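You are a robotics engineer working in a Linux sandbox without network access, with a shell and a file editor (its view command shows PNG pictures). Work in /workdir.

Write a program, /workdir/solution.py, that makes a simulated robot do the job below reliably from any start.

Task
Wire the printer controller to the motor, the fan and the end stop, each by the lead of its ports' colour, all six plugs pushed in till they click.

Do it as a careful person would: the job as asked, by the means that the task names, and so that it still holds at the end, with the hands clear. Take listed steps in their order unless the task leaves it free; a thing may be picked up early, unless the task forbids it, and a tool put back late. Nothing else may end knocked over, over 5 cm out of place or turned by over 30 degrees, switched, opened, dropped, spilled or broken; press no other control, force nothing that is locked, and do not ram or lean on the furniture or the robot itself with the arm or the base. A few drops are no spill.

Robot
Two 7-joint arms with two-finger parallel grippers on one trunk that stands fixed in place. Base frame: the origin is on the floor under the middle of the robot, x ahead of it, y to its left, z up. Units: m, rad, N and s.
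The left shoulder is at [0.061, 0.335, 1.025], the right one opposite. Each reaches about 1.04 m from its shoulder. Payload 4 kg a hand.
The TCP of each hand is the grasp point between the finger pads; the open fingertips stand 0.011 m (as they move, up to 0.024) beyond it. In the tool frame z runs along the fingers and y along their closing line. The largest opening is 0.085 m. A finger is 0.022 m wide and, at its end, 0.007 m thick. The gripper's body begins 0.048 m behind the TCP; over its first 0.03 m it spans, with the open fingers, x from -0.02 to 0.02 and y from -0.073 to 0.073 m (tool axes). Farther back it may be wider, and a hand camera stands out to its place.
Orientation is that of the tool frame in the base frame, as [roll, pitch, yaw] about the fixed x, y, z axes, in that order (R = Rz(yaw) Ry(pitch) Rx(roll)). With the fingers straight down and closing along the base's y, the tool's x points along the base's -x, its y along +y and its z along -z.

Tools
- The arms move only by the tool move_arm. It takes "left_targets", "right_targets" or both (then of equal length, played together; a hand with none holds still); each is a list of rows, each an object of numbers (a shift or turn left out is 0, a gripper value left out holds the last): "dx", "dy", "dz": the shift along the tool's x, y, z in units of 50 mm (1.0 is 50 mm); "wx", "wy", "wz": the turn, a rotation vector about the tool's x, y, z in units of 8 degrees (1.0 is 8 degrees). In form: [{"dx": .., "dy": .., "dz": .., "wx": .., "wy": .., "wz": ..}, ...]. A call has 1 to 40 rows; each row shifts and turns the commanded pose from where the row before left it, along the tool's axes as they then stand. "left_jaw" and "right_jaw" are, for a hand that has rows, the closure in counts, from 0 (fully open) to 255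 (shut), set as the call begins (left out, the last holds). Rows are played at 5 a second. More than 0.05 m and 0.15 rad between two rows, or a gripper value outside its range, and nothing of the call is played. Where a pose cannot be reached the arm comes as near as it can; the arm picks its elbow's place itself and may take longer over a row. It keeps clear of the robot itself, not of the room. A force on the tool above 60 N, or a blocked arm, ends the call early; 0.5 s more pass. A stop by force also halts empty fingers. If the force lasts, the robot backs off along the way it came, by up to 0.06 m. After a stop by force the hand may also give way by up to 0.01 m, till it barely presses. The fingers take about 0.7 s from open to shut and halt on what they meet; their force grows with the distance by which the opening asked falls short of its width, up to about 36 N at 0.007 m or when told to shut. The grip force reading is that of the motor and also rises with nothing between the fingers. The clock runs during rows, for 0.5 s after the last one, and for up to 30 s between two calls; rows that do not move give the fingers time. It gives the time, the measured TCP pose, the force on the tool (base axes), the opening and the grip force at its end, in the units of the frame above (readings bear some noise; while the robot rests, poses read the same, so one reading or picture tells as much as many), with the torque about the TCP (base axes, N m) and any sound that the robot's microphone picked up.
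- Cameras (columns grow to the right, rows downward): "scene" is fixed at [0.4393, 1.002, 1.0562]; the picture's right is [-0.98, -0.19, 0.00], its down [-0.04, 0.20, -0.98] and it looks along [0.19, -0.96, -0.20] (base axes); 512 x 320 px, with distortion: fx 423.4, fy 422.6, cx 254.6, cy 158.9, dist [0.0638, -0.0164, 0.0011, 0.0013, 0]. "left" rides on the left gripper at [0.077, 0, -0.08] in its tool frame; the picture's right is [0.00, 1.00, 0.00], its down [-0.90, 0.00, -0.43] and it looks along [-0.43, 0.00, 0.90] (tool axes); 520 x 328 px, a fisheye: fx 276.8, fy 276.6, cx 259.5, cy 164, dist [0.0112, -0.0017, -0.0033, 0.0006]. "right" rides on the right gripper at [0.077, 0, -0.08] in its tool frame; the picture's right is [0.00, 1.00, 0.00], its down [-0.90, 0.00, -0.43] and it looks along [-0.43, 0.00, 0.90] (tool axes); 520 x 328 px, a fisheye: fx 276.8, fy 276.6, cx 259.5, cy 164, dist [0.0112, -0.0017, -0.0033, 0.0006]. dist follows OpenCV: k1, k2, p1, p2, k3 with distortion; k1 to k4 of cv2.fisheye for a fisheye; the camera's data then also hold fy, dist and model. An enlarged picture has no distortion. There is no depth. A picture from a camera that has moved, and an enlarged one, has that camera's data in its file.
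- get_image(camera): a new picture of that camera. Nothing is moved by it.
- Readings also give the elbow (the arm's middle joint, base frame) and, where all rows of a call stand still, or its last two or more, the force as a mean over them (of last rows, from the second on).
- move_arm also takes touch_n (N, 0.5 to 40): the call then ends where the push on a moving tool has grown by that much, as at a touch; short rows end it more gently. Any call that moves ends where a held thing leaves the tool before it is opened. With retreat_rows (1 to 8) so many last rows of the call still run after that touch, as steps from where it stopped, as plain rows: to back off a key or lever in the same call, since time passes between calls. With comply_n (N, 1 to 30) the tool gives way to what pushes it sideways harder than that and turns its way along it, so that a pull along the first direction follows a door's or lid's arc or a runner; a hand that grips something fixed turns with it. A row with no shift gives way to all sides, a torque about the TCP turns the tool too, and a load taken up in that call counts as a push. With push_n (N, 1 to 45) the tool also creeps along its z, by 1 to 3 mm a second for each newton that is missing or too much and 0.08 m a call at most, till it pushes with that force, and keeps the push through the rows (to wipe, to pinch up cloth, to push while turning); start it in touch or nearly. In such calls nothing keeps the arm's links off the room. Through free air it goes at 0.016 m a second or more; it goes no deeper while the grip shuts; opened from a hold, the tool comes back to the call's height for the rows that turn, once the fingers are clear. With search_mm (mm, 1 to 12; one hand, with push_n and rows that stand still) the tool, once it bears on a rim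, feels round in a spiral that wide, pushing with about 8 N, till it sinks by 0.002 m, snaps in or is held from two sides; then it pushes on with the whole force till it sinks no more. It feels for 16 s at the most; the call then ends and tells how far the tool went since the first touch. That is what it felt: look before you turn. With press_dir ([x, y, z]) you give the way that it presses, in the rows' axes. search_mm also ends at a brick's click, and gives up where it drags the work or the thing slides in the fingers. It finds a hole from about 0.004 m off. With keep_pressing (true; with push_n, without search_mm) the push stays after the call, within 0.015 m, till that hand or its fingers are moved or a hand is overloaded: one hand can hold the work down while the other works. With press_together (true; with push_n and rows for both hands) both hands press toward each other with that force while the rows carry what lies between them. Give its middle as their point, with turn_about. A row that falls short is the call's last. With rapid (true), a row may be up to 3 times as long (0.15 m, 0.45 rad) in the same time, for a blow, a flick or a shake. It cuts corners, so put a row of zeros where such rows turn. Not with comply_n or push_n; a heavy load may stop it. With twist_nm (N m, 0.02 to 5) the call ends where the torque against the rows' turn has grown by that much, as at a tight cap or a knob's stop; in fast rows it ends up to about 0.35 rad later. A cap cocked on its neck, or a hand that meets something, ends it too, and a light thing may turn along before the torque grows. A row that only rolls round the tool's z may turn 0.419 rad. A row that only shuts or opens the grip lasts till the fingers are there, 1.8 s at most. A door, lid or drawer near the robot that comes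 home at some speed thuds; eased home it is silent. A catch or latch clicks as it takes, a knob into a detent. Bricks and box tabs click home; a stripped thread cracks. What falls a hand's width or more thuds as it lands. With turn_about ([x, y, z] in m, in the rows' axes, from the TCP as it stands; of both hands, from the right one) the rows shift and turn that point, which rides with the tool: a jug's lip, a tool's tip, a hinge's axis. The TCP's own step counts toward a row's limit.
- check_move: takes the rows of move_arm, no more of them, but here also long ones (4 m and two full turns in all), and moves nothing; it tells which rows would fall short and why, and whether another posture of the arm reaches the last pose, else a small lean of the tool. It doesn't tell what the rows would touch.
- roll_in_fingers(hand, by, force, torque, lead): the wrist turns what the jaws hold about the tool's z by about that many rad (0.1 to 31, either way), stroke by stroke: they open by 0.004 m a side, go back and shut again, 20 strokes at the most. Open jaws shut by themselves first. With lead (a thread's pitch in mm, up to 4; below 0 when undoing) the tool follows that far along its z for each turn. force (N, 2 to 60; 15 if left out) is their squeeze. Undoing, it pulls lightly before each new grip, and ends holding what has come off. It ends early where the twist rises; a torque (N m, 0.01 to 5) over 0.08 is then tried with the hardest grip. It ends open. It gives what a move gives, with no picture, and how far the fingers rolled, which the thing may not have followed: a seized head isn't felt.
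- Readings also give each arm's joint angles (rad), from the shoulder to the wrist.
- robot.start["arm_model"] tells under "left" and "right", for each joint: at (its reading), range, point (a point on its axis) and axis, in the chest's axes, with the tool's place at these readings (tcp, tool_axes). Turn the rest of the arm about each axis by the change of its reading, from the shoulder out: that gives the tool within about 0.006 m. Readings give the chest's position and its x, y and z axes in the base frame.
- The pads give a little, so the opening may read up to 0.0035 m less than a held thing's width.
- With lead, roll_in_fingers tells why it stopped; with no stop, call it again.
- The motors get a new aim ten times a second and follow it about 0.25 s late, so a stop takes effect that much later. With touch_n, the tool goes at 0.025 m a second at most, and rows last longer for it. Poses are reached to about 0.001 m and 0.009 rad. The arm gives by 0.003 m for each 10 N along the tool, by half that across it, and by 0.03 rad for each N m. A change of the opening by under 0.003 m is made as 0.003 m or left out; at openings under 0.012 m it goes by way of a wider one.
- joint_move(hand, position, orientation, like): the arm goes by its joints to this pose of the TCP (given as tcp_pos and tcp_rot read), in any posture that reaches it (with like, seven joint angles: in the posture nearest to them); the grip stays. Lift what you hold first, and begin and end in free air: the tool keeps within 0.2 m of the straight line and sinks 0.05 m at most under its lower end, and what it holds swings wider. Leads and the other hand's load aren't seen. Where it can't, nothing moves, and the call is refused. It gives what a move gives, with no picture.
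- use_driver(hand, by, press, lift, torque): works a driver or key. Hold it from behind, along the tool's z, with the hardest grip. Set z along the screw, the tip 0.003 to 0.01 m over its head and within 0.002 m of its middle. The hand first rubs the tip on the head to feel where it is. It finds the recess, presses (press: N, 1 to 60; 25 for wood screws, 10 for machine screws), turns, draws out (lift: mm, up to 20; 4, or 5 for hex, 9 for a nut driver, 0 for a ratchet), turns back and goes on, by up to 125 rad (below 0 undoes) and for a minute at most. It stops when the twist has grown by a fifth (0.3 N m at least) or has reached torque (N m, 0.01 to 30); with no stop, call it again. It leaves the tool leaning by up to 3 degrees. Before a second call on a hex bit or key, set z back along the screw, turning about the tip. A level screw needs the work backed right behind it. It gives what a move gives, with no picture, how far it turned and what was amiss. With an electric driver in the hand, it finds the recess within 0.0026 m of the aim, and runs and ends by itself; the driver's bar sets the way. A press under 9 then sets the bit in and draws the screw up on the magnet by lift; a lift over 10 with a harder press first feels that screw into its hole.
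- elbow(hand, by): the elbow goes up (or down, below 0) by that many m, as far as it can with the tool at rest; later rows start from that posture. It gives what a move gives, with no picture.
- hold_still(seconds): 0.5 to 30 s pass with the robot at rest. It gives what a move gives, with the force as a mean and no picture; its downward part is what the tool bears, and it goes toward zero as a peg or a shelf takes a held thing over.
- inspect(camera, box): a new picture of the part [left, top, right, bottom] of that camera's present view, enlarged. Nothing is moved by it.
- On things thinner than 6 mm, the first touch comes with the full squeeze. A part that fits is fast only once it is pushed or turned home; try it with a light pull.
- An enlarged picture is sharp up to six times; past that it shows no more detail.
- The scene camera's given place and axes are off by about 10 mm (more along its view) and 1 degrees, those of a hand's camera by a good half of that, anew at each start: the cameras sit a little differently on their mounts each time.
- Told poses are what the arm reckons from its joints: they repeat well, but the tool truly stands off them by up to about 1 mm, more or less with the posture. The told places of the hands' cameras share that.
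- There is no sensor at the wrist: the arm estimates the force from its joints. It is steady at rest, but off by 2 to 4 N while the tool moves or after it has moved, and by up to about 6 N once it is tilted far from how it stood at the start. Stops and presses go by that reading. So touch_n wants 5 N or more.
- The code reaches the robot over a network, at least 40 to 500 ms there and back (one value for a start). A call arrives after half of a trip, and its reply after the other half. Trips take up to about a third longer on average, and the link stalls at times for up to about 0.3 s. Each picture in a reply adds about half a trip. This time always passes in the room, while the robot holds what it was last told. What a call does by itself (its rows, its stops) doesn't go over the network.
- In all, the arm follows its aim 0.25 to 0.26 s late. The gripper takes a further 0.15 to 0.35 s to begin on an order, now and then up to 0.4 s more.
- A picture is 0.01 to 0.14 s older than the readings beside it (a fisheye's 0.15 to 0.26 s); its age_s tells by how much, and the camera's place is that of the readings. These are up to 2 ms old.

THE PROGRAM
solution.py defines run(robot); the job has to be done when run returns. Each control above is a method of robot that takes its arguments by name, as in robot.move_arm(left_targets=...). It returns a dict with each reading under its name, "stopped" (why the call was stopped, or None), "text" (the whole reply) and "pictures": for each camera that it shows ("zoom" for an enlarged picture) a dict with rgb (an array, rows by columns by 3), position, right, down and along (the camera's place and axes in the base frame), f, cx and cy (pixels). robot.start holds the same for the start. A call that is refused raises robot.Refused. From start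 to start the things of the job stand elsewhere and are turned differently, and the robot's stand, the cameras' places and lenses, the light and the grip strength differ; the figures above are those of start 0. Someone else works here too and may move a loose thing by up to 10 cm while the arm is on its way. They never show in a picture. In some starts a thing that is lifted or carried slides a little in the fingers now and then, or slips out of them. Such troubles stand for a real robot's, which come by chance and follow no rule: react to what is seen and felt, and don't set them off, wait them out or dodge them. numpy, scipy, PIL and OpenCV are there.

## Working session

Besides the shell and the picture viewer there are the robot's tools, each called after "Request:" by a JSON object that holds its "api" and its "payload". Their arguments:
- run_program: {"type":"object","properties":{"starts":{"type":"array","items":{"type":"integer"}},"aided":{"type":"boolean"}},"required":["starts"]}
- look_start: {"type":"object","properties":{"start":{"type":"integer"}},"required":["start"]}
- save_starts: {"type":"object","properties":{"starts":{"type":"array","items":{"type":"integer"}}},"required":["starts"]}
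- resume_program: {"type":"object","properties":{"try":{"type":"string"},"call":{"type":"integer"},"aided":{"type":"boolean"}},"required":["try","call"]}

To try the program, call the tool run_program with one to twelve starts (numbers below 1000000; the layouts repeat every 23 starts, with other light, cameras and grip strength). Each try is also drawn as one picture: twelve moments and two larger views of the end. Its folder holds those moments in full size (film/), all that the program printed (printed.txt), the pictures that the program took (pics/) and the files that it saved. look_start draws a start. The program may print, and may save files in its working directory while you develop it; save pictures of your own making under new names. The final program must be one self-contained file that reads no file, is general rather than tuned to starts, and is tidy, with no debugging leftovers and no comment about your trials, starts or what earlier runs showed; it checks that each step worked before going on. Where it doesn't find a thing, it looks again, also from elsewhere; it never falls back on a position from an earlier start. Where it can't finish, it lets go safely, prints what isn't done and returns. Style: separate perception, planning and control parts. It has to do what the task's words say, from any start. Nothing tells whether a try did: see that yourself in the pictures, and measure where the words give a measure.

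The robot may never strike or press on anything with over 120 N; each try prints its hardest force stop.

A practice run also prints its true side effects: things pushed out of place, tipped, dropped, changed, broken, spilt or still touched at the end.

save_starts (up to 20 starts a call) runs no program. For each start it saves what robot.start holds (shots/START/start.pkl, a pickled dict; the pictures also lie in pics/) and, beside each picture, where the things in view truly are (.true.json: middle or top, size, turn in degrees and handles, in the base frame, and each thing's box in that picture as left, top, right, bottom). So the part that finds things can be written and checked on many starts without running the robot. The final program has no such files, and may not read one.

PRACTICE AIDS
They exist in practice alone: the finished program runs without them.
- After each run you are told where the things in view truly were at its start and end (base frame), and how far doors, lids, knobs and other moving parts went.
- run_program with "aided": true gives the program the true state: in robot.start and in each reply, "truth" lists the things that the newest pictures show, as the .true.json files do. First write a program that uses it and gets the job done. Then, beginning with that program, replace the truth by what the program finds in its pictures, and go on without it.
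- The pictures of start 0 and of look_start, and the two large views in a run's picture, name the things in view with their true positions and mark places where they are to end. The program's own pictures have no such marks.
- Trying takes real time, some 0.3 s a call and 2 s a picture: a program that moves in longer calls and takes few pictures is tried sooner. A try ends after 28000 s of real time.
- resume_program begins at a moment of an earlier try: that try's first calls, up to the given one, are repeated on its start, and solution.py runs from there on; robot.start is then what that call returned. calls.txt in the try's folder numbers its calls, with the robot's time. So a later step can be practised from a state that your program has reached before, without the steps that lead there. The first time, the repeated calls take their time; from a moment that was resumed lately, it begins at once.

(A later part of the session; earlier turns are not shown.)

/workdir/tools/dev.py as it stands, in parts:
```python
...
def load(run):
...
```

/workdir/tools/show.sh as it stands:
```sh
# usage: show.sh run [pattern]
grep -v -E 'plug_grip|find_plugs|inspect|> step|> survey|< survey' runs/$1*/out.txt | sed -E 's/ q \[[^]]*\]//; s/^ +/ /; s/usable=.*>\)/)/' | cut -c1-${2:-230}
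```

Request:
{"api": "run_program", "payload": {"starts": [316,289,42,45,38,35,323,353,377,401,430,458]}}

```text
start 316: the program ran to its end; ended at 590 s after 267 calls; force stops 0; side effects: none; picture: runs/022_start316/film.png
truly, at the start (base frame, m): blue lead middle [0.476, 0.15, 0.744]; blue plug middle [0.443, 0.252, 0.745], turned -11.0 degrees; blue plug middle [0.542, 0.234, 0.746], turned -10.0 degrees; red lead middle [0.553, 0.197, 0.743]; red plug middle [0.551, 0.304, 0.745], turned -27.0 degrees; red plug middle [0.641, 0.258, 0.745], turned -27.0 degrees; yellow lead middle [0.866, 0.253, 0.743]; yellow plug middle [0.781, 0.323, 0.745], turned 20.0 degrees; yellow plug middle [0.884, 0.361, 0.745], turned 21.0 degrees
truly, at the end (base frame, m): blue lead middle [0.513, 0.245, 0.755]; blue plug middle [0.46, 0.336, 0.774], turned 0.0 degrees; blue plug middle [0.57, 0.336, 0.773], turned 0.0 degrees; red lead middle [0.689, 0.246, 0.757]; red plug middle [0.62, 0.336, 0.774], turned 0.0 degrees; red plug middle [0.76, 0.336, 0.773], turned 0.0 degrees; yellow lead middle [0.753, 0.247, 0.758]; yellow plug middle [0.671, 0.335, 0.775], turned 2.0 degrees; yellow plug middle [0.835, 0.336, 0.774], turned -1.0 degrees; red stepper driver middle [0.95, 0.238, 0.751], turned -4.0 degrees; purple stepper driver middle [0.95, 0.298, 0.751], turned -9.0 degrees
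Setback: the red plug did not stay between the fingers.
Done: all six plugs clicked and are seen to be home.

start 289: the program ran to its end; ended at 877 s after 404 calls; force stops 0; side effects: none; picture: runs/022_start289/film.png
truly, at the start (base frame, m): blue lead middle [0.419, 0.178, 0.743]; blue plug middle [0.407, 0.284, 0.745], turned -22.0 degrees; blue plug middle [0.5, 0.247, 0.745], turned -22.0 degrees; red lead middle [0.666, 0.105, 0.743]; red plug middle [0.585, 0.175, 0.745], turned 21.0 degrees; red plug middle [0.679, 0.211, 0.745], turned 21.0 degrees; yellow lead middle [0.836, 0.118, 0.743]; yellow plug middle [0.769, 0.205, 0.745], turned 7.0 degrees; yellow plug middle [0.879, 0.219, 0.745], turned 7.0 degrees
truly, at the end (base frame, m): blue lead middle [0.515, 0.144, 0.758]; blue plug middle [0.46, 0.236, 0.774], turned 0.0 degrees; blue plug middle [0.57, 0.236, 0.774], turned 0.0 degrees; red lead middle [0.688, 0.146, 0.758]; red plug middle [0.62, 0.236, 0.774], turned 0.0 degrees; red plug middle [0.759, 0.236, 0.774], turned -4.0 degrees; yellow lead middle [0.752, 0.147, 0.757]; yellow plug middle [0.67, 0.236, 0.774], turned 0.0 degrees; yellow plug middle [0.834, 0.236, 0.774], turned -3.0 degrees; red stepper driver middle [0.95, 0.138, 0.751], turned -4.0 degrees
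Setback: the yellow plug did not stay between the fingers.
Setback: the red plug slid too far in the fingers.
Done: all six plugs clicked and are seen to be home.

start 42: the program ran to its end; ended at 510 s after 240 calls; force stops 1, the hardest at 66 N; side effects: none; picture: runs/022_start42/film.png
truly, at the start (base frame, m): blue lead middle [0.465, 0.209, 0.743]; blue plug middle [0.392, 0.288, 0.745], turned 15.0 degrees; blue plug middle [0.489, 0.313, 0.745], turned 15.0 degrees; red lead middle [0.697, 0.248, 0.743]; red plug middle [0.627, 0.329, 0.745], turned 13.0 degrees; red plug middle [0.724, 0.351, 0.745], turned 13.0 degrees; yellow lead middle [0.807, 0.158, 0.743]; yellow plug middle [0.721, 0.227, 0.746], turned 21.0 degrees; yellow plug middle [0.823, 0.267, 0.745], turned 21.0 degrees
truly, at the end (base frame, m): blue lead middle [0.515, 0.244, 0.758]; blue plug middle [0.46, 0.336, 0.774], turned -1.0 degrees; blue plug middle [0.57, 0.336, 0.774], turned 0.0 degrees; red lead middle [0.688, 0.246, 0.758]; red plug middle [0.62, 0.336, 0.774], turned 0.0 degrees; red plug middle [0.76, 0.336, 0.774], turned -1.0 degrees; yellow lead middle [0.753, 0.247, 0.76]; yellow plug middle [0.67, 0.336, 0.775], turned 0.0 degrees; yellow plug middle [0.835, 0.336, 0.774], turned 0.0 degrees; red stepper driver middle [0.95, 0.238, 0.751], turned -4.0 degrees; purple stepper driver middle [0.95, 0.298, 0.751], turned -9.0 degrees
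Done: all six plugs clicked and are seen to be home.

start 45: the program ran to its end; ended at 554 s after 258 calls; force stops 0; side effects: none; picture: runs/022_start45/film.png
truly, at the start (base frame, m): blue lead middle [0.401, 0.189, 0.743]; blue plug middle [0.401, 0.296, 0.745], turned -28.0 degrees; blue plug middle [0.489, 0.248, 0.745], turned -28.0 degrees; red lead middle [0.597, 0.162, 0.743]; red plug middle [0.536, 0.25, 0.745], turned 7.0 degrees; red plug middle [0.636, 0.262, 0.745], turned 7.0 degrees; yellow lead middle [0.793, 0.103, 0.743]; yellow plug middle [0.747, 0.203, 0.745], turned -5.0 degrees; yellow plug middle [0.856, 0.193, 0.745], turned -5.0 degrees
truly, at the end (base frame, m): blue lead middle [0.515, 0.194, 0.758]; blue plug middle [0.46, 0.286, 0.774], turned 0.0 degrees; blue plug middle [0.57, 0.286, 0.774], turned 0.0 degrees; red lead middle [0.69, 0.196, 0.759]; red plug middle [0.62, 0.286, 0.774], turned 0.0 degrees; red plug middle [0.76, 0.286, 0.774], turned 0.0 degrees; yellow lead middle [0.753, 0.197, 0.757]; yellow plug middle [0.67, 0.286, 0.775], turned 0.0 degrees; yellow plug middle [0.835, 0.286, 0.774], turned 0.0 degrees; red stepper driver middle [0.95, 0.188, 0.751], turned -4.0 degrees; purple stepper driver middle [0.95, 0.248, 0.751], turned -9.0 degrees
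Done: all six plugs clicked and are seen to be home.

start 38: the program ran to its end; ended at 524 s after 213 calls; force stops 0; side effects: none; picture: runs/022_start38/film.png
truly, at the start (base frame, m): blue lead middle [0.531, 0.35, 0.744]; blue plug middle [0.637, 0.369, 0.745], turned -107.0 degrees; blue plug middle [0.606, 0.273, 0.746], turned -108.0 degrees; red lead middle [0.568, 0.274, 0.743]; red plug middle [0.662, 0.325, 0.745], turned -89.0 degrees; red plug middle [0.663, 0.225, 0.745], turned -89.0 degrees; yellow lead middle [0.611, 0.108, 0.743]; yellow plug middle [0.713, 0.149, 0.745], turned -98.0 degrees; yellow plug middle [0.697, 0.04, 0.745], turned -98.0 degrees; two way terminal block middle [0.558, -0.2, 0.75], turned -82.0 degrees; red stepper driver middle [0.638, -0.05, 0.751], turned -94.0 degrees; purple stepper driver middle [0.638, -0.105, 0.751], turned -78.0 degrees; four way terminal block middle [0.558, -0.26, 0.75], turned -96.0 degrees; purple stepper driver middle [0.698, -0.05, 0.751], turned -99.0 degrees
truly, at the end (base frame, m): blue lead middle [0.644, 0.385, 0.759]; blue plug middle [0.736, 0.44, 0.774], turned -90.0 degrees; blue plug middle [0.736, 0.33, 0.775], turned -90.0 degrees; red lead middle [0.646, 0.211, 0.758]; red plug middle [0.736, 0.28, 0.774], turned -90.0 degrees; red plug middle [0.736, 0.14, 0.774], turned -90.0 degrees; yellow lead middle [0.647, 0.146, 0.757]; yellow plug middle [0.736, 0.23, 0.774], turned -90.0 degrees; yellow plug middle [0.736, 0.065, 0.774], turned -90.0 degrees; red stepper driver middle [0.638, -0.05, 0.751], turned -94.0 degrees; finned heat sink middle [0.558, -0.335, 0.748], turned -85.0 degrees; four way terminal block middle [0.558, -0.26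, 0.75], turned -96.0 degrees; purple stepper driver middle [0.698, -0.05, 0.751], turned -99.0 degrees
Done: all six plugs clicked and are seen to be home.

start 35: the program ran to its end; ended at 699 s after 283 calls; force stops 0; side effects: none; picture: runs/022_start35/film.png
truly, at the start (base frame, m): blue lead middle [0.603, 0.35, 0.744]; blue plug middle [0.644, 0.448, 0.746], turned -54.0 degrees; blue plug middle [0.717, 0.358, 0.745], turned -60.0 degrees; red lead middle [0.594, 0.344, 0.743]; red plug middle [0.686, 0.397, 0.745], turned -87.0 degrees; red plug middle [0.691, 0.298, 0.745], turned -86.0 degrees; yellow lead middle [0.624, 0.066, 0.743]; yellow plug middle [0.703, 0.142, 0.745], turned -76.0 degrees; yellow plug middle [0.73, 0.036, 0.745], turned -76.0 degrees; two way terminal block middle [0.558, -0.2, 0.75], turned -82.0 degrees; red stepper driver middle [0.638, -0.05, 0.751], turned -94.0 degrees; purple stepper driver middle [0.638, -0.105, 0.751], turned -78.0 degrees; four way terminal block middle [0.558, -0.26, 0.75], turned -96.0 degrees
truly, at the end (base frame, m): blue lead middle [0.654, 0.356, 0.76]; blue plug middle [0.736, 0.439, 0.774], turned -89.0 degrees; blue plug middle [0.736, 0.33, 0.774], turned -90.0 degrees; red lead middle [0.657, 0.23, 0.758]; red plug middle [0.737, 0.28, 0.774], turned -90.0 degrees; red plug middle [0.736, 0.14, 0.774], turned -91.0 degrees; yellow lead middle [0.648, 0.146, 0.757]; yellow plug middle [0.737, 0.23, 0.774], turned -90.0 degrees; yellow plug middle [0.736, 0.065, 0.774], turned -90.0 degrees; red stepper driver middle [0.638, -0.05, 0.751], turned -94.0 degrees; finned heat sink middle [0.558, -0.335, 0.748], turned -85.0 degrees; four way terminal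 block middle [0.558, -0.26, 0.75], turned -96.0 degrees; purple stepper driver middle [0.698, -0.05, 0.751], turned -99.0 degrees
Setback: the red plug slid too far in the fingers.
Setback: the yellow lead did not come up freely.
Done: all six plugs clicked and are seen to be home.

start 323: the program ran to its end; ended at 529 s after 236 calls; force stops 0; side effects: none; picture: runs/022_start323/film.png
truly, at the start (base frame, m): blue lead middle [0.558, 0.13, 0.744]; blue plug middle [0.507, 0.225, 0.745], turned 1.0 degrees; blue plug middle [0.607, 0.225, 0.746], turned 1.0 degrees; red lead middle [0.609, 0.199, 0.743]; red plug middle [0.544, 0.283, 0.745], turned 10.0 degrees; red plug middle [0.642, 0.3, 0.745], turned 10.0 degrees; yellow lead middle [0.834, 0.221, 0.743]; yellow plug middle [0.748, 0.29, 0.745], turned 21.0 degrees; yellow plug middle [0.851, 0.329, 0.745], turned 21.0 degrees
truly, at the end (base frame, m): blue lead middle [0.546, 0.253, 0.765]; blue plug middle [0.461, 0.336, 0.774], turned 3.0 degrees; blue plug middle [0.571, 0.336, 0.773], turned 3.0 degrees; red lead middle [0.678, 0.247, 0.761]; red plug middle [0.62, 0.336, 0.774], turned -1.0 degrees; red plug middle [0.76, 0.336, 0.774], turned -1.0 degrees; yellow lead middle [0.754, 0.247, 0.758]; yellow plug middle [0.67, 0.336, 0.774], turned 0.0 degrees; yellow plug middle [0.835, 0.336, 0.774], turned 0.0 degrees; red stepper driver middle [0.95, 0.238, 0.751], turned -4.0 degrees; purple stepper driver middle [0.95, 0.298, 0.751], turned -9.0 degrees
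Setback: the yellow plug was not seen well between the fingers.
Done: all six plugs clicked and are seen to be home.

start 353: the program ran to its end; ended at 676 s after 265 calls; force stops 0; side effects: none; picture: runs/022_start353/film.png
truly, at the start (base frame, m): blue lead middle [0.614, 0.077, 0.743]; blue plug middle [0.551, 0.163, 0.745], turned 8.0 degrees; blue plug middle [0.65, 0.177, 0.745], turned 8.0 degrees; red lead middle [0.593, 0.154, 0.749]; red plug middle [0.544, 0.249, 0.745], turned -3.0 degrees; red plug middle [0.644, 0.244, 0.746], turned -3.0 degrees; yellow lead middle [0.801, 0.171, 0.743]; yellow plug middle [0.731, 0.255, 0.745], turned 10.0 degrees; yellow plug middle [0.839, 0.274, 0.745], turned 10.0 degrees
truly, at the end (base frame, m): blue lead middle [0.517, 0.194, 0.758]; blue plug middle [0.46, 0.286, 0.774], turned 0.0 degrees; blue plug middle [0.57, 0.286, 0.774], turned 0.0 degrees; red lead middle [0.691, 0.196, 0.763]; red plug middle [0.62, 0.286, 0.774], turned 0.0 degrees; red plug middle [0.76, 0.286, 0.774], turned -1.0 degrees; yellow lead middle [0.752, 0.197, 0.758]; yellow plug middle [0.67, 0.286, 0.775], turned 0.0 degrees; yellow plug middle [0.835, 0.286, 0.774], turned -2.0 degrees; red stepper driver middle [0.95, 0.188, 0.751], turned -4.0 degrees; purple stepper driver middle [0.95, 0.248, 0.751], turned -9.0 degrees
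Done: all six plugs clicked and are seen to be home.

start 377: the program ran to its end; ended at 494 s after 230 calls; force stops 0; side effects: none; picture: runs/022_start377/film.png
truly, at the start (base frame, m): blue lead middle [0.474, 0.043, 0.743]; blue plug middle [0.399, 0.118, 0.745], turned 17.0 degrees; blue plug middle [0.495, 0.148, 0.745], turned 17.0 degrees; red lead middle [0.551, 0.131, 0.743]; red plug middle [0.51, 0.237, 0.745], turned -15.0 degrees; red plug middle [0.606, 0.212, 0.745], turned -15.0 degrees; yellow lead middle [0.769, 0.09, 0.743]; yellow plug middle [0.744, 0.197, 0.745], turned -17.0 degrees; yellow plug middle [0.849, 0.165, 0.745], turned -17.0 degrees
truly, at the end (base frame, m): blue lead middle [0.514, 0.144, 0.758]; blue plug middle [0.46, 0.236, 0.774], turned 0.0 degrees; blue plug middle [0.57, 0.236, 0.774], turned -1.0 degrees; red lead middle [0.702, 0.147, 0.76]; red plug middle [0.62, 0.236, 0.774], turned 0.0 degrees; red plug middle [0.76, 0.236, 0.774], turned -2.0 degrees; yellow lead middle [0.752, 0.147, 0.757]; yellow plug middle [0.67, 0.236, 0.774], turned -1.0 degrees; yellow plug middle [0.835, 0.236, 0.774], turned 0.0 degrees; red stepper driver middle [0.95, 0.138, 0.751], turned -4.0 degrees
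Done: all six plugs clicked and are seen to be home.

start 401: the program ran to its end; ended at 503 s after 280 calls; force stops 0; side effects: none; picture: runs/022_start401/film.png
truly, at the start (base frame, m): blue lead middle [0.525, 0.166, 0.743]; blue plug middle [0.448, 0.24, 0.745], turned 18.0 degrees; blue plug middle [0.543, 0.271, 0.745], turned 18.0 degrees; red lead middle [0.605, 0.162, 0.745]; red plug middle [0.595, 0.261, 0.746], turned -27.0 degrees; red plug middle [0.693, 0.235, 0.745], turned -28.0 degrees; yellow lead middle [0.862, 0.149, 0.743]; yellow plug middle [0.765, 0.202, 0.745], turned 31.0 degrees; yellow plug middle [0.859, 0.259, 0.745], turned 31.0 degrees
truly, at the end (base frame, m): blue lead middle [0.525, 0.166, 0.743]; blue plug middle [0.448, 0.24, 0.745], turned 18.0 degrees; blue plug middle [0.543, 0.271, 0.745], turned 18.0 degrees; red lead middle [0.605, 0.162, 0.745]; red plug middle [0.595, 0.261, 0.746], turned -27.0 degrees; red plug middle [0.693, 0.235, 0.745], turned -28.0 degrees; yellow lead middle [0.862, 0.149, 0.743]; yellow plug middle [0.765, 0.202, 0.745], turned 31.0 degrees; yellow plug middle [0.859, 0.259, 0.745], turned 31.0 degrees; red stepper driver middle [0.95, 0.238, 0.751], turned -4.0 degrees; purple stepper driver middle [0.95, 0.298, 0.751], turned -9.0 degrees; purple stepper driver middle [1.005, 0.238, 0.751], turned 12.0 degrees; purple stepper driver middle [1.005, 0.298, 0.751], turned 6.0 degrees
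Setback: the hand was stopped on its way.
Setback: the hand was stopped on its way.
Setback: the hand was stopped on its way.
Setback: the hand was stopped on its way.
Setback: the hand was stopped on its way.
Setback: the hand was stopped on its way.
Setback: the hand was stopped on its way.
Setback: the hand was stopped on its way.
Setback: the hand was stopped on its way.
Setback: the hand was stopped on its way.
Setback: the hand was stopped on its way.
Setback: the hand was stopped on its way.
Setback: the hand was stopped on its way.
Setback: the hand was stopped on its way.
Setback: the hand was stopped on its way.
Setback: the hand was stopped on its way.
Setback: the hand was stopped on its way.
Setback: the hand was stopped on its way.
Setback: the hand was stopped on its way.
Setback: the hand was stopped on its way.
Setback: the hand was stopped on its way.
Setback: the hand was stopped on its way.
Setback: the hand was stopped on its way.
Setback: the hand was stopped on its way.
Setback: the hand was stopped on its way.
Setback: the hand was stopped on its way.
Not done: the controller's blue port, the controller's red port, the controller's yellow port, the motor's blue port, the fan's red port, the end stop's yellow port.

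start 430: the program ran to its end; ended at 698 s after 264 calls; force stops 0; side effects: none; picture: runs/022_start430/film.png
truly, at the start (base frame, m): blue lead middle [0.42, 0.075, 0.743]; blue plug middle [0.435, 0.181, 0.745], turned -36.0 degrees; blue plug middle [0.516, 0.122, 0.745], turned -36.0 degrees; red lead middle [0.671, 0.053, 0.743]; red plug middle [0.611, 0.136, 0.745], turned 12.0 degrees; red plug middle [0.709, 0.158, 0.745], turned 12.0 degrees; yellow lead middle [0.832, 0.027, 0.743]; yellow plug middle [0.732, 0.073, 0.745], turned 35.0 degrees; yellow plug middle [0.822, 0.137, 0.745], turned 35.0 degrees
truly, at the end (base frame, m): blue lead middle [0.514, 0.144, 0.759]; blue plug middle [0.46, 0.236, 0.774], turned 0.0 degrees; blue plug middle [0.57, 0.236, 0.775], turned -2.0 degrees; red lead middle [0.682, 0.146, 0.758]; red plug middle [0.62, 0.236, 0.775], turned -1.0 degrees; red plug middle [0.76, 0.236, 0.774], turned 0.0 degrees; yellow lead middle [0.754, 0.147, 0.759]; yellow plug middle [0.67, 0.236, 0.775], turned -1.0 degrees; yellow plug middle [0.834, 0.236, 0.774], turned -3.0 degrees; red stepper driver middle [0.95, 0.138, 0.751], turned -4.0 degrees
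Setback: the yellow plug did not stay between the fingers.
Done: all six plugs clicked and are seen to be home.

start 458: the program ran to its end; ended at 938 s after 403 calls; force stops 1, the hardest at 69 N; side effects: none; picture: runs/022_start458/film.png
truly, at the start (base frame, m): blue lead middle [0.442, 0.169, 0.743]; blue plug middle [0.408, 0.27, 0.745], turned -9.0 degrees; blue plug middle [0.506, 0.254, 0.745], turned -9.0 degrees; red lead middle [0.682, 0.12, 0.743]; red plug middle [0.592, 0.178, 0.745], turned 29.0 degrees; red plug middle [0.679, 0.227, 0.745], turned 29.0 degrees; yellow lead middle [0.822, 0.1, 0.743]; yellow plug middle [0.772, 0.198, 0.745], turned -3.0 degrees; yellow plug middle [0.882, 0.192, 0.745], turned -3.0 degrees
truly, at the end (base frame, m): blue lead middle [0.515, 0.144, 0.757]; blue plug middle [0.46, 0.236, 0.774], turned 0.0 degrees; blue plug middle [0.57, 0.236, 0.773], turned 0.0 degrees; red lead middle [0.688, 0.147, 0.756]; red plug middle [0.62, 0.236, 0.774], turned 0.0 degrees; red plug middle [0.76, 0.236, 0.773], turned 0.0 degrees; yellow lead middle [0.758, 0.148, 0.758]; yellow plug middle [0.67, 0.236, 0.774], turned 0.0 degrees; yellow plug middle [0.835, 0.236, 0.774], turned 0.0 degrees; red stepper driver middle [0.95, 0.138, 0.751], turned -4.0 degrees
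Setback: the fingers came down on something.
Setback: the yellow plug did not stay between the fingers.
Setback: the yellow plug was not found on a close look.
Setback: the yellow plug was not found on a close look.
Setback: the yellow plug was not found on a close look.
Done: all six plugs clicked and are seen to be home.
```

```bash
cd /workdir && n=$(grep -n -m1 -E '^ *! ' runs/022_start401/out.txt | cut -d: -f1); sed -n "$((n-22)),$((n+26))p" runs/022_start401/out.txt | grep -v find_plugs | sed -E 's/ +/ /g' | cut -c1-400
```

```text
 > check_ports( [] )
 > undone( )
 < undone [controller/blue, controller/red, controller/yellow, motor/blue, fan/red, end stop/yellow]
 > survey( )
 #45 t96 move 13 {'left_jaw': 0} <[ 525.1 212.8 1021.5] [180. 0. -89.5]> F [0.2, 0.1, 0.2] o 85.1 q [2.7, -0.9, 1.5, 1.4, 1.0, 1.7, 0.6] e [0.36, 0.48, 1.28]
 #46 inspect [110, 13, 407, 205]
 #47 t100 elbo 0 {'hand': 'left', 'by': 0.13087154367730225} <[ 524.7 212.3 1021.1] [180. 0. -89.5]> F [0.2, -1.2, 0.4] o 85.1 q [3.0, -0.5, 2.6, 1.4, 0.2, 1.3, 1.2] e [0.24, 0.33, 1.4]
 #48 t103 move 11 {'left_jaw': 0} <[ 732.2 217.4 1019.5] [-173.2 -0.8 -90. ]> F [-0.9, -0.4, 0.0] o 85.1 q [3.1, -1.0, 2.1, 0.5, 0.9, 1.7, 1.2] e [0.41, 0.34, 1.25]
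 #49 inspect [119, 12, 413, 214]
 < survey [Plug(blue <[537.52 282.43 747.08] [ 0. 0. 110.]> s=1.00), Plug(blue <[442.68 249.96 747.08] [ 0. 0. 110.]> s=1.00), Plug(red <[697.46 244.86 747.08] [ 0. 0. 60.]> s=1.00), Plug(red <[597.99 269.82 747.08] [ 0. 0. 65.]> s=1.00), Plug(yellow <[758.13 212.72 747.08] [ 0. 0. 120.]> s=1.00), Plug(yellow <[853.35 267.68 747.08] [ 0. 0. 120.]> s=1.00)]
 = next_plug() -> Plug(yellow <[853.35 267.68 747.08] [ 0. 0. 120.]> s=1.00) 1.0s
 > look_closely( Plug(yellow <[853.35 267.68 747.08] [ 0. 0. 120.]> s=1.00) )
 #50 t106 move 10 {'left_jaw': 0} <[752.7 213.4 977.7] [-168.9 6.3 -87.5]> F [0.0, -1.1, 0.4] o 85.1 q [3.1, -1.2, 1.6, 0.7, 1.5, 1.8, 1.0] e [0.45, 0.35, 1.18] left hand out of reach, approached as far as the arm can: row 3 (row 3: joint 1 at its end (1 is at the shoulder); short by 0.01 m and 0.035 rad)
 #51 inspect [158, 65, 249, 158]
 #52 t108 elbo 0 {'hand': 'left', 'by': 0.09004360666387035} <[752.5 213.5 978.1] [-168.8 6.3 -87.5]> F [0.7, -0.7, 0.6] o 85.1 q [3.1, -1.2, 1.7, 0.7, 1.4, 1.7, 1.0] e [0.44, 0.35, 1.2] left hand out of reach, approached as far as the arm can: row 1
 #53 t110 move 9 {'left_jaw': 0} <[775.1 278.9 864.6] [-145.3 -3.2 -92.4]> F [-1.1, -2.2, 1.2] o 85.1 q [2.6, -1.3, 1.7, 1.5, 1.7, 1.0, 0.6] e [0.4, 0.54, 1.15] the left upper arm leant on something, up to 19 N stops so far: 1 stopped in row 8 (left hand): the arm was blocked (upper arm on something outside); the commanded pose is now the measured one
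 ! look_closely Setback('the hand was stopped on its way')
 > recover( )
 > let_go( )
 > release( 0.0951 )
 #54 t112 move 6 {'left_jaw': 0} <[775. 278.8 864.6] [-145.3 -3.2 -92.4]> F [-1.0, -2.2, 1.2] o 85.1 q [2.6, -1.3, 1.7, 1.5, 1.7, 1.0, 0.6] e [0.4, 0.54, 1.15] the left upper arm leant on something, up to 8 N stops so far: 1
 > check_ports( [controller/yellow, end stop/yellow] )
 #55 t114 move 11 {'left_jaw': 0} <[667.5 353.1 890.3] [179.7 0.2 -89.3]> F [0.7, -0.6, 0.3] o 85.1 q [2.6, -1.2, 1.7, 1.1, 1.2, 1.6, 1.0] e [0.4, 0.52, 1.18] the left upper arm leant on something, up to 13 N stops so far: 1
 #56 inspect [213, 66, 301, 154]
 #57 t117 elbo 0 {'hand': 'left', 'by': 0.12957642565975958} <[667.7 353.1 890. ] [179.7 0.2 -89.3]> F [0.9, -1.4, 0.4] o 85.1 q [2.9, -0.9, 2.8, 1.1, 0.3, 1.2, 1.4] e [0.37, 0.39, 1.3] stops so far: 1
 = locate_in_port(V56 controller/yellow ) -> None 0.0s
 #58 t120 move 9 {'left_jaw': 0} <[805.3 343.8 908.9] [-169.1 0.1 -89.7]> F [0.3, 0.5, 0.2] o 85.1 q [3.0, -1.1, 2.5, 0.5, 0.6, 1.4, 1.4] e [0.44, 0.39, 1.21] stops so far: 1
 #59 inspect [213, 69, 301, 157]
 = locate_in_port(V59 end stop/yellow ) -> None 0.0s
 > undone( )
 < undone [controller/blue, controller/red, controller/yellow, motor/blue, fan/red, end stop/yellow]
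 > survey( )
 #60 t123 move 11 {'left_jaw': 0} <[ 731.8 218.6 1019.5] [-172.8 -1. -89.9]> F [1.0, -1.3, 0.5] o 85.1 q [3.1, -1.0, 2.2, 0.6, 0.8, 1.7, 1.2] e [0.41, 0.34, 1.26] stops so far: 1
 #61 inspect [121, 12, 415, 214]
 #62 t126 move 11 {'left_jaw': 0} <[ 525.1 211.7 1020.7] [179.9 -0.2 -89.7]> F [0.0, -1.0, -0.7] o 85.1 q [2.7, -0.6, 2.0, 1.4, 0.6, 1.4, 0.9] e [0.29, 0.42, 1.37] stops so far: 1
 #63 inspect [109, 15, 406, 207]
 #64 t128 elbo 0 {'hand': 'left', 'by': 0.040726569148537894} <[ 525.3 211.8 1020.8] [179.9 -0.2 -89.7]> F [-0.9, -0.4, 0.4] o 85.1 q [3.0, -0.5, 2.7, 1.4, 0.2, 1.3, 1.2] e [0.24, 0.33, 1.4] stops so far: 1
```

View /workdir/runs/022_start401/film.png

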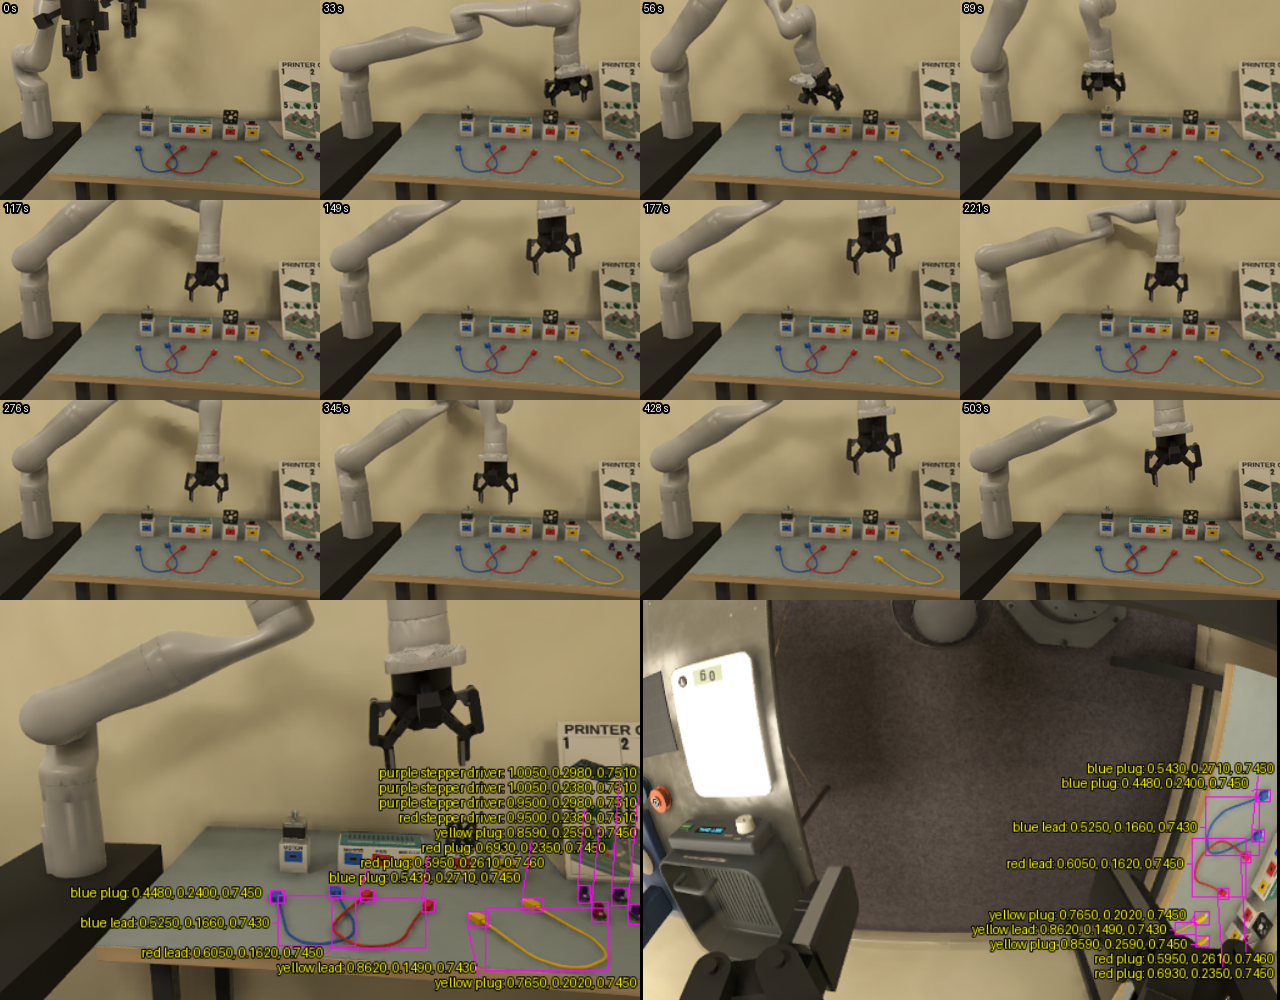

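```bash
cd /workdir && for s in 42 458; do grep -B4 -A6 -E "stopped in row [0-9]+[^:]*: (a force|the force on the tool (was|rose|passed|reached|went)|force)" runs/022_start$s/out.txt | sed -E 's/ q \[[^]]*\]( e \[[^]]*\])?//; s/ +/ /g' | cut -c1-300; done; grep -h -o -E "stopped in row [0-9]+[^:]*: .{50}" runs/022*/out.txt | cut -d: -f2 | sort | uniq -c
```

```text
 < push_home True
 > let_go( )
 > release( 0.0287 )
 #82 t186 move 6 {'left_jaw': 169} <[829.5 334.9 789.4] [-145.5 7.4 -85.3]> F [2.0, -22.3, -0.4] o 28.9
 #83 t187 move 7 <[826. 334.8 790.8] [-144.4 7. -86. ]> F [-1.3, -0.7, -1.4] o 29.2 stops so far: 1, the hardest at 66 N stopped in row 5 (left hand): the force on the tool passed its limit at 66 N (the readings are from after the stop); the commanded pose is now the measured one
 > check_ports( [] )
 > undone( )
 < undone [controller/blue, controller/red, controller/yellow, motor/blue, fan/red]
 > survey( )
 #84 t190 move 14 {'left_jaw': 0} <[ 732. 222.2 1018.6] [-173.3 -0.9 -90.1]> F [-0.5, 1.1, 0.0] o 85.3 stops so far: 1, the hardest at 66 N
 #85 inspect [118, 9, 414, 211]
 < push_home True
 > let_go( )
 > release( 0.0288 )
 #116 t286 move 6 {'left_jaw': 168} <[828.1 233.4 788.8] [-144.8 7.3 -85.4]> F [7.4, -23.2, 0.0] o 28.8
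 #117 t288 move 7 <[824.8 233.5 789.7] [-143.3 6.2 -86. ]> F [2.1, -0.8, 2.5] o 28.8 stops so far: 1, the hardest at 69 N stopped in row 5 (left hand): the force on the tool passed its limit at 69 N (the readings are from after the stop); the commanded pose is now the measured one
 > check_ports( [] )
 > undone( )
 < undone [controller/blue, controller/red, controller/yellow, motor/blue, fan/red]
 > survey( )
 #118 t291 move 14 {'left_jaw': 0} <[ 727.1 122.1 1017. ] [-171.7 -1.7 -90.2]> F [2.2, 0.6, 1.0] o 85.2 stops so far: 1, the hardest at 69 N
 #119 inspect [123, 11, 417, 216]
      4  the arm was blocked (hand on something outside); t
     26  the arm was blocked (upper arm on something outsid
      4  the arm was blocked; the commanded pose is now the
     26  the force on the tool changed by as much as was as
      1  the force on the tool passed its limit at 66 N (th
      1  the force on the tool passed its limit at 69 N (th
      1  the held thing left the tool; the commanded pose i
```

```bash
cd /workdir && for s in 42 458; do grep -B14 -m1 -E "passed its limit" runs/022_start$s/out.txt | grep '#' | sed -E 's/ q \[[^]]*\]( e \[[^]]*\])?//; s/ +/ /g' | cut -c1-260; done; echo; grep -h -E "hand on something|arm was blocked;|held thing left" runs/022*/out.txt | sed -E 's/ q \[[^]]*\]( e \[[^]]*\])?//; s/ +/ /g' | cut -c1-250; grep -l -E "hand on something|held thing left" runs/022*/out.txt;  echo; grep -h -A6 -E "'push_n'" runs/02[02]*/out.txt | grep left_jaw | grep -o -E "F \[.*\] o" | python3 -c "
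import sys,numpy as np
F=np.array([np.linalg.norm(eval(l[2:-3])) for l in sys.stdin]); print(len(F),np.sort(F)[-16:].round())"
```

```text
 #76 t172 move 5 {'touch_n': 12} <[827.1 301.5 787.1] [-145.8 9.2 -83.8]> F [-0.6, -0.8, -1.1] o 18.7
 #77 t174 move 5 {'touch_n': 8} <[826.3 308.2 787.7] [-145.7 9.7 -83.8]> F [-0.2, 0.1, -1.7] o 18.7
 #78 t175 move 4 {'touch_n': 8} <[826. 312.9 787.4] [-145.8 9.2 -83.9]> F [-0.1, 0.0, -1.7] o 18.7
 #79 t177 move 4 {'touch_n': 8} <[826.5 317.3 787.3] [-145.8 9.2 -83.9]> F [-0.7, -0.8, -1.7] o 18.7
 #80 t181 move 20 {'touch_n': 21} <[826.9 328.9 787.8] [-145.5 8.9 -84.4]> F [-1.0, -10.5, -2.2] o 18.7 heard: snap
 #81 t183 move 8 {'push_n': 29, 'press_dir': [-0.98, 0.0, 0.18]} <[826.8 329.5 787.6] [-145.8 7.9 -85.6]> F [-5.8, -28.2, -0.6] o 18.7
 #82 t186 move 6 {'left_jaw': 169} <[829.5 334.9 789.4] [-145.5 7.4 -85.3]> F [2.0, -22.3, -0.4] o 28.9
 #83 t187 move 7 <[826. 334.8 790.8] [-144.4 7. -86. ]> F [-1.3, -0.7, -1.4] o 29.2 stops so far: 1, the hardest at 66 N stopped in row 5 (left hand): the force on the tool passed its limit at 66 N (the readings are from after the stop); the commanded pose is 
 #110 t272 move 6 {'touch_n': 12} <[825.9 201.7 786.4] [-145.1 9.6 -83.9]> F [2.3, 0.5, 0.4] o 18.8
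 #111 t273 move 5 {'touch_n': 8} <[826.2 208.9 786.8] [-145.1 9.6 -83.9]> F [1.2, 0.5, -0.1] o 18.8
 #112 t275 move 4 {'touch_n': 8} <[826. 213.7 786.4] [-145.3 9.2 -83.4]> F [-0.3, -0.1, -1.6] o 18.8
 #113 t276 move 4 {'touch_n': 8} <[826. 216.8 786.6] [-145.1 9.6 -83.9]> F [1.9, -0.3, -0.6] o 18.8
 #114 t281 move 21 {'touch_n': 21} <[825.6 228.2 787.5] [-145.1 9. -84.7]> F [1.6, -10.9, 1.3] o 18.8 heard: snap
 #115 t284 move 8 {'push_n': 29, 'press_dir': [-0.98, 0.01, 0.18]} <[825.3 229. 787.6] [-145.3 8. -86.1]> F [0.3, -28.4, 1.9] o 18.8
 #116 t286 move 6 {'left_jaw': 168} <[828.1 233.4 788.8] [-144.8 7.3 -85.4]> F [7.4, -23.2, 0.0] o 28.8
 #117 t288 move 7 <[824.8 233.5 789.7] [-143.3 6.2 -86. ]> F [2.1, -0.8, 2.5] o 28.8 stops so far: 1, the hardest at 69 N stopped in row 5 (left hand): the force on the tool passed its limit at 69 N (the readings are from after the stop); the commanded pose is

 #188 t426 move 8 {'push_n': 42, 'press_dir': [-0.99, 0.01, 0.16]} <[749.6 234. 787. ] [-141.5 6. -85.8]> F [-1.1, -2.6, -1.9] o 16.0 stops so far: 1 stopped in row 8 (left hand): the arm was blocked (hand on something outside); the commanded pose is
 #376 t824 move 8 {'push_n': 42, 'press_dir': [-0.99, 0.06, 0.11]} <[748.5 234.7 787.1] [-140.6 4.4 -90.6]> F [-1.0, -1.5, -0.8] o 16.7 stops so far: 2 stopped in row 8 (left hand): the arm was blocked; the commanded pose is now the measured one
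 #393 t857 move 8 {'push_n': 42, 'press_dir': [-0.99, 0.05, 0.12]} <[825.5 234.1 787.3] [-146.1 6.1 -89. ]> F [-0.2, -3.3, -2.1] o 18.7 stops so far: 3 stopped in row 8 (left hand): the arm was blocked (hand on something outside); the commanded pose 
 #100 t235 move 8 {'push_n': 42, 'press_dir': [-0.99, 0.02, 0.16]} <[825.2 334.3 789.2] [-146.6 6.7 -86.5]> F [3.6, -0.8, -1.5] o 18.8 heard: snap stops so far: 1 stopped in row 8 (left hand): the arm was blocked (hand on something outside); the comm
 #257 t572 move 6 {'left_jaw': 178} <[675.4 329.8 798.8] [-179.5 20.9 -90. ]> F [-2.2, -2.0, -0.3] o 25.6 stops so far: 2 stopped in row 6 (left hand): the arm was blocked (hand on something outside); the commanded pose is now the measured one
 #243 t608 move 5 {'touch_n': 9} <[665.6 189.1 810.4] [-180. 12.2 -168.3]> F [0.2, -1.8, -0.1] o 0.0 stopped in row 5 (left hand): the held thing left the tool; the commanded pose is now the measured one
 #81 t212 move 8 {'push_n': 29, 'press_dir': [-0.98, 0.0, 0.2]} <[824.9 273.7 788.8] [-146.3 8.1 -85.7]> F [-1.3, 0.1, 2.2] o 18.7 stops so far: 1 stopped in row 8 (left hand): the arm was blocked; the commanded pose is now the measured one
 #82 t215 move 8 {'push_n': 42, 'press_dir': [-0.99, 0.01, 0.16]} <[824.7 282. 788.6] [-146.8 6. -88.3]> F [-1.6, -2.1, 0.3] o 18.7 heard: snap stops so far: 2 stopped in row 8 (left hand): the arm was blocked; the commanded pose is now the measured 
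 #124 t325 move 8 {'push_n': 29, 'press_dir': [-0.98, 0.0, 0.19]} <[748.7 279.8 787.5] [-140.8 6.8 -85.2]> F [-1.1, 0.8, 0.7] o 16.7 heard: snap stops so far: 3 stopped in row 8 (left hand): the arm was blocked; the commanded pose is now the measured
runs/022_start289/out.txt
runs/022_start316/out.txt
runs/022_start35/out.txt

173 [24. 24. 24. 24. 25. 25. 25. 26. 26. 26. 27. 28. 28. 29. 29. 33.]
```

```bash
cd /workdir && python3 - <<'EOF'
import glob,pickle,numpy as np,re
np.set_printoptions(precision=2,suppress=True,linewidth=200)
for f in sorted(glob.glob('shots/*/start.pkl'),key=lambda f:int(re.findall(r'\d+',f)[0])):
    s=pickle.load(open(f,'rb')); print(f.split('/')[1],np.array(s['left_joint angles']),np.array(s['left_tcp_pos']),np.array(s['left_elbow']),np.array(s['right_joint angles']),np.array(s['right_tcp_pos']))
EOF
head -12 runs/022_start401/out.txt | sed -E 's/ +/ /g' | cut -c1-220; for d in runs/0{17,18,20,22}*; do echo $d $(grep -m1 '#2 ' $d/out.txt | grep -o -E 'q \[[^]]*\] e \[[^]]*\]'); done | cut -c10- | sort -k3 | awk '{print}' | uniq -f1 | head -50
```

```text
0 [ 0.18  0.37  0.78  1.49 -0.26  1.4  -2.53] [0.47 0.48 1.05] [0.22 0.31 1.42] [ 0.83  0.4  -0.    1.42  0.    1.32  2.31] [0.38 0.02 1.03]
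1 [ 0.67  0.56  1.37  1.59 -0.55  1.45 -2.4 ] [0.48 0.4  1.03] [0.24 0.2  1.38] [ 0.85  0.39  0.02  1.26 -0.01  1.5   2.31] [0.38 0.02 1.08]
2 [ 0.68  0.39  1.17  1.53 -0.36  1.46 -2.63] [0.47 0.38 1.07] [0.2  0.23 1.41] [ 0.67  0.3  -0.1   1.48  0.03  1.36  2.36] [ 0.37 -0.04  1.05]
3 [-0.06  0.31  0.54  1.31 -0.16  1.56 -2.56] [0.46 0.51 1.11] [0.19 0.34 1.42] [ 0.85  0.41  0.01  1.32 -0.    1.41  2.3 ] [0.38 0.03 1.05]
4 [ 0.23  0.12  0.58  1.55 -0.07  1.5  -2.79] [0.41 0.43 1.11] [0.11 0.32 1.44] [ 0.83  0.42 -0.    1.45  0.    1.28  2.3 ] [0.38 0.02 1.01]
5 [-2.16 -0.34 -1.57  1.56 -0.34  1.58 -2.55] [0.4  0.37 1.11] [0.13 0.2  1.42] [ 0.25  0.39 -0.46  1.29  0.17  1.5   2.44] [ 0.45 -0.09  1.08]
6 [ 0.04  0.59  0.83  1.28 -0.43  1.45 -2.39] [0.53 0.54 1.02] [0.3  0.33 1.37] [ 0.64  0.28 -0.13  1.41  0.04  1.46  2.37] [ 0.37 -0.04  1.08]
7 [ 0.47  0.4   0.9   1.53 -0.32  1.36 -2.69] [0.49 0.39 1.03] [0.21 0.26 1.41] [ 0.52  0.48 -0.17  1.38  0.08  1.29  2.45] [ 0.46 -0.04  1.  ]
8 [ 0.51  0.44  0.91  1.51 -0.35  1.36 -2.71] [0.51 0.37 1.03] [0.23 0.25 1.4 ] [ 0.79  0.32  0.01  1.35 -0.    1.47  2.37] [ 0.38 -0.02  1.08]
9 [ 0.46  0.36  0.9   1.48 -0.28  1.43 -2.7 ] [0.48 0.4  1.06] [0.2  0.27 1.42] [ 0.66  0.3  -0.11  1.53  0.03  1.31  2.37] [ 0.37 -0.04  1.04]
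10 [ 0.04  0.26  0.53  1.46 -0.13  1.45 -2.65] [0.45 0.47 1.08] [0.17 0.33 1.43] [ 0.81  0.32  0.04  1.33 -0.01  1.49  2.37] [ 0.38 -0.02  1.09]
11 [ 0.08  0.39  0.63  1.5  -0.23  1.33 -2.57] [0.48 0.48 1.03] [0.22 0.32 1.41] [ 0.72  0.3  -0.05  1.4   0.02  1.44  2.37] [ 0.38 -0.03  1.08]
12 [ 0.46  0.5   1.22  1.36 -0.47  1.59 -2.44] [0.49 0.45 1.09] [0.25 0.25 1.39] [ 0.81  0.38 -0.    1.43  0.    1.34  2.33] [0.38 0.   1.03]
13 [ 0.07  0.06  0.21  1.6  -0.01  1.49 -3.  ] [0.4  0.37 1.11] [0.09 0.33 1.45] [ 0.45  0.45 -0.24  1.38  0.11  1.32  2.45] [ 0.46 -0.06  1.02]
14 [ 0.37  0.29  0.83  1.51 -0.22  1.44 -2.67] [0.46 0.42 1.07] [0.18 0.29 1.43] [ 0.18  0.5   0.96  1.33 -0.4   1.51 -2.41] [ 0.5  -0.51  1.06]
15 [ 0.21  0.47  0.87  1.46 -0.36  1.38 -2.46] [0.5  0.48 1.03] [0.25 0.3  1.4 ] [ 0.73  0.33 -0.06  1.47  0.02  1.35  2.36] [ 0.38 -0.02  1.04]
16 [-0.23  0.21 -0.37  1.47  0.08  1.47  2.99] [0.45 0.3  1.1 ] [0.14 0.35 1.44] [ 0.68  0.32 -0.11  1.52  0.04  1.3   2.35] [ 0.38 -0.03  1.03]
17 [ 0.64  0.16  0.98  1.6  -0.14  1.45 -2.79] [0.42 0.39 1.09] [0.12 0.29 1.44] [ 0.75  0.33 -0.05  1.42  0.02  1.4   2.35] [ 0.38 -0.02  1.06]
18 [ 0.43  0.46  0.99  1.29 -0.38  1.59 -2.64] [0.52 0.4  1.09] [0.24 0.26 1.4 ] [ 0.77  0.29  0.02  1.4  -0.01  1.46  2.39] [ 0.38 -0.03  1.08]
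19 [-0.05  0.13  0.47  1.52 -0.06  1.5  -2.62] [0.39 0.49 1.11] [0.12 0.34 1.44] [ 0.74  0.29 -0.02  1.37  0.01  1.49  2.38] [ 0.37 -0.03  1.09]
20 [ 0.45  0.44  1.01  1.64 -0.39  1.28 -2.51] [0.48 0.43 1.  ] [0.23 0.26 1.4 ] [ 0.77  0.3   0.01  1.4  -0.    1.44  2.38] [ 0.38 -0.03  1.07]
21 [ 0.38  0.25  0.53  1.47 -0.13  1.46 -2.99] [0.47 0.34 1.09] [0.16 0.3  1.43] [ 0.33  0.41 -0.38  1.36  0.15  1.39  2.44] [ 0.45 -0.08  1.05]
22 [ 0.62  0.42  1.27  1.64 -0.41  1.38 -2.44] [0.45 0.43 1.04] [0.21 0.24 1.41] [ 0.85  0.36  0.06  1.26 -0.02  1.52  2.34] [0.38 0.01 1.09]
 #1 t3 move 0 <[ 405. 362.6 1107.7] [-179.9 0.1 180. ]> F [0.9, 1.0, 0.3] o 85.1 q [1.9, -0.5, 1.4, 1.6, 0.5, 1.6, 2.7] e [0.13, 0.51, 1.4]
 #2 t6 move 10 <[ 420.3 149.6 1099.5] [-180. 0.1 180. ]> F [0.9, 0.3, -0.2] o 85.1 q [2.7, -0.5, 1.8, 1.5, 0.4, 1.6, 2.2] e [0.23, 0.4, 1.4]
 #3 t10 move 15 <[ 600.7 -85. 1320.8] [-110.6 35.8 -154.8]> F [-2.0, -3.8, 1.9] o 85.1 q [2.7, -0.5, 1.7, 1.5, 0.6, 0.3, 2.1] e [0.24, 0.41, 1.4]
 #4 t20 join 0 {'hand': 'left'} <[ 601. -84.9 1320.4] [-110.5 35.9 -154.7]> F [-2.0, -3.6, 2.6] o 85.1 q [2.7, -0.5, 1.7, 1.5, -2.5, -0.3, -1.1] e [0.25, 0.41, 1.39]
 #5 t23 move 15 <[ 419.8 150.1 1100.3] [-179.9 0.1 179.9]> F [1.1, -0.2, 1.7] o 85.1 q [2.7, -0.5, 1.7, 1.5, -2.6, -1.6, -0.9] e [0.24, 0.41, 1.4]
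 > find_boxes( )
 #6 t26 move 11 <[ 628.2 280.4 1091.9] [-179.9 1.7 -180. ]> F [0.0, -0.6, 1.1] o 85.1 q [2.8, -0.8, 1.9, 0.8, -2.3, -1.8, -0.5] e [0.35, 0.42, 1.31]
 #7 get_image 
 = find_controller() -> <[615.2 355.71 773.9 ] [ 0. 0. 90.2]> 0.0s
 #8 t30 move 19 <[618.5 222.3 998.6] [ 174.8 27.6 -113. ]> F [1.2, -0.6, 0.6] o 85.1 q [3.1, -1.1, 1.7, 1.1, -1.7, -2.1, -2.1] e [0.43, 0.35, 1.22] left hand out of reach, approached as far as the arm can: row 14 (row 14
 #9 inspect [101, 28, 512, 200]
 = find_row() -> Row controller<[616.17 344.59 775.47] [ 0. 0. 90.2]> motor<[455.98 344.44 775.47] [ 0. 0. 90.2]> fan<[756.14 344.82 775.47] [ 0. 0. 90.2]> end stop<[831.03 344.86 775.47] [ 0. 0. 90.2]> 0.1s
start458 q [-1.9, -0.8, -1.3, 1.4, -0.8, 1.9, -2.8] e [0.14, 0.04, 1.32]
start100 q [1.4, 0.5, 1.5, 1.5, -0.5, 1.6, -3.1] e [0.11, 0.13, 1.39]
start430 q [1.4, 0.6, 1.6, 1.5, -0.6, 1.7, -3.0] e [0.11, 0.1, 1.37]
start76 q [1.4, 0.6, 1.6, 1.5, -0.6, 1.7, -3.0] e [0.11, 0.1, 1.38]
start125 q [1.4, 0.6, 1.7, 1.5, -0.6, 1.7, -3.0] e [0.11, 0.1, 1.37]
start401 q [2.7, -0.5, 1.8, 1.5, 0.4, 1.6, 2.2] e [0.23, 0.4, 1.4]
```

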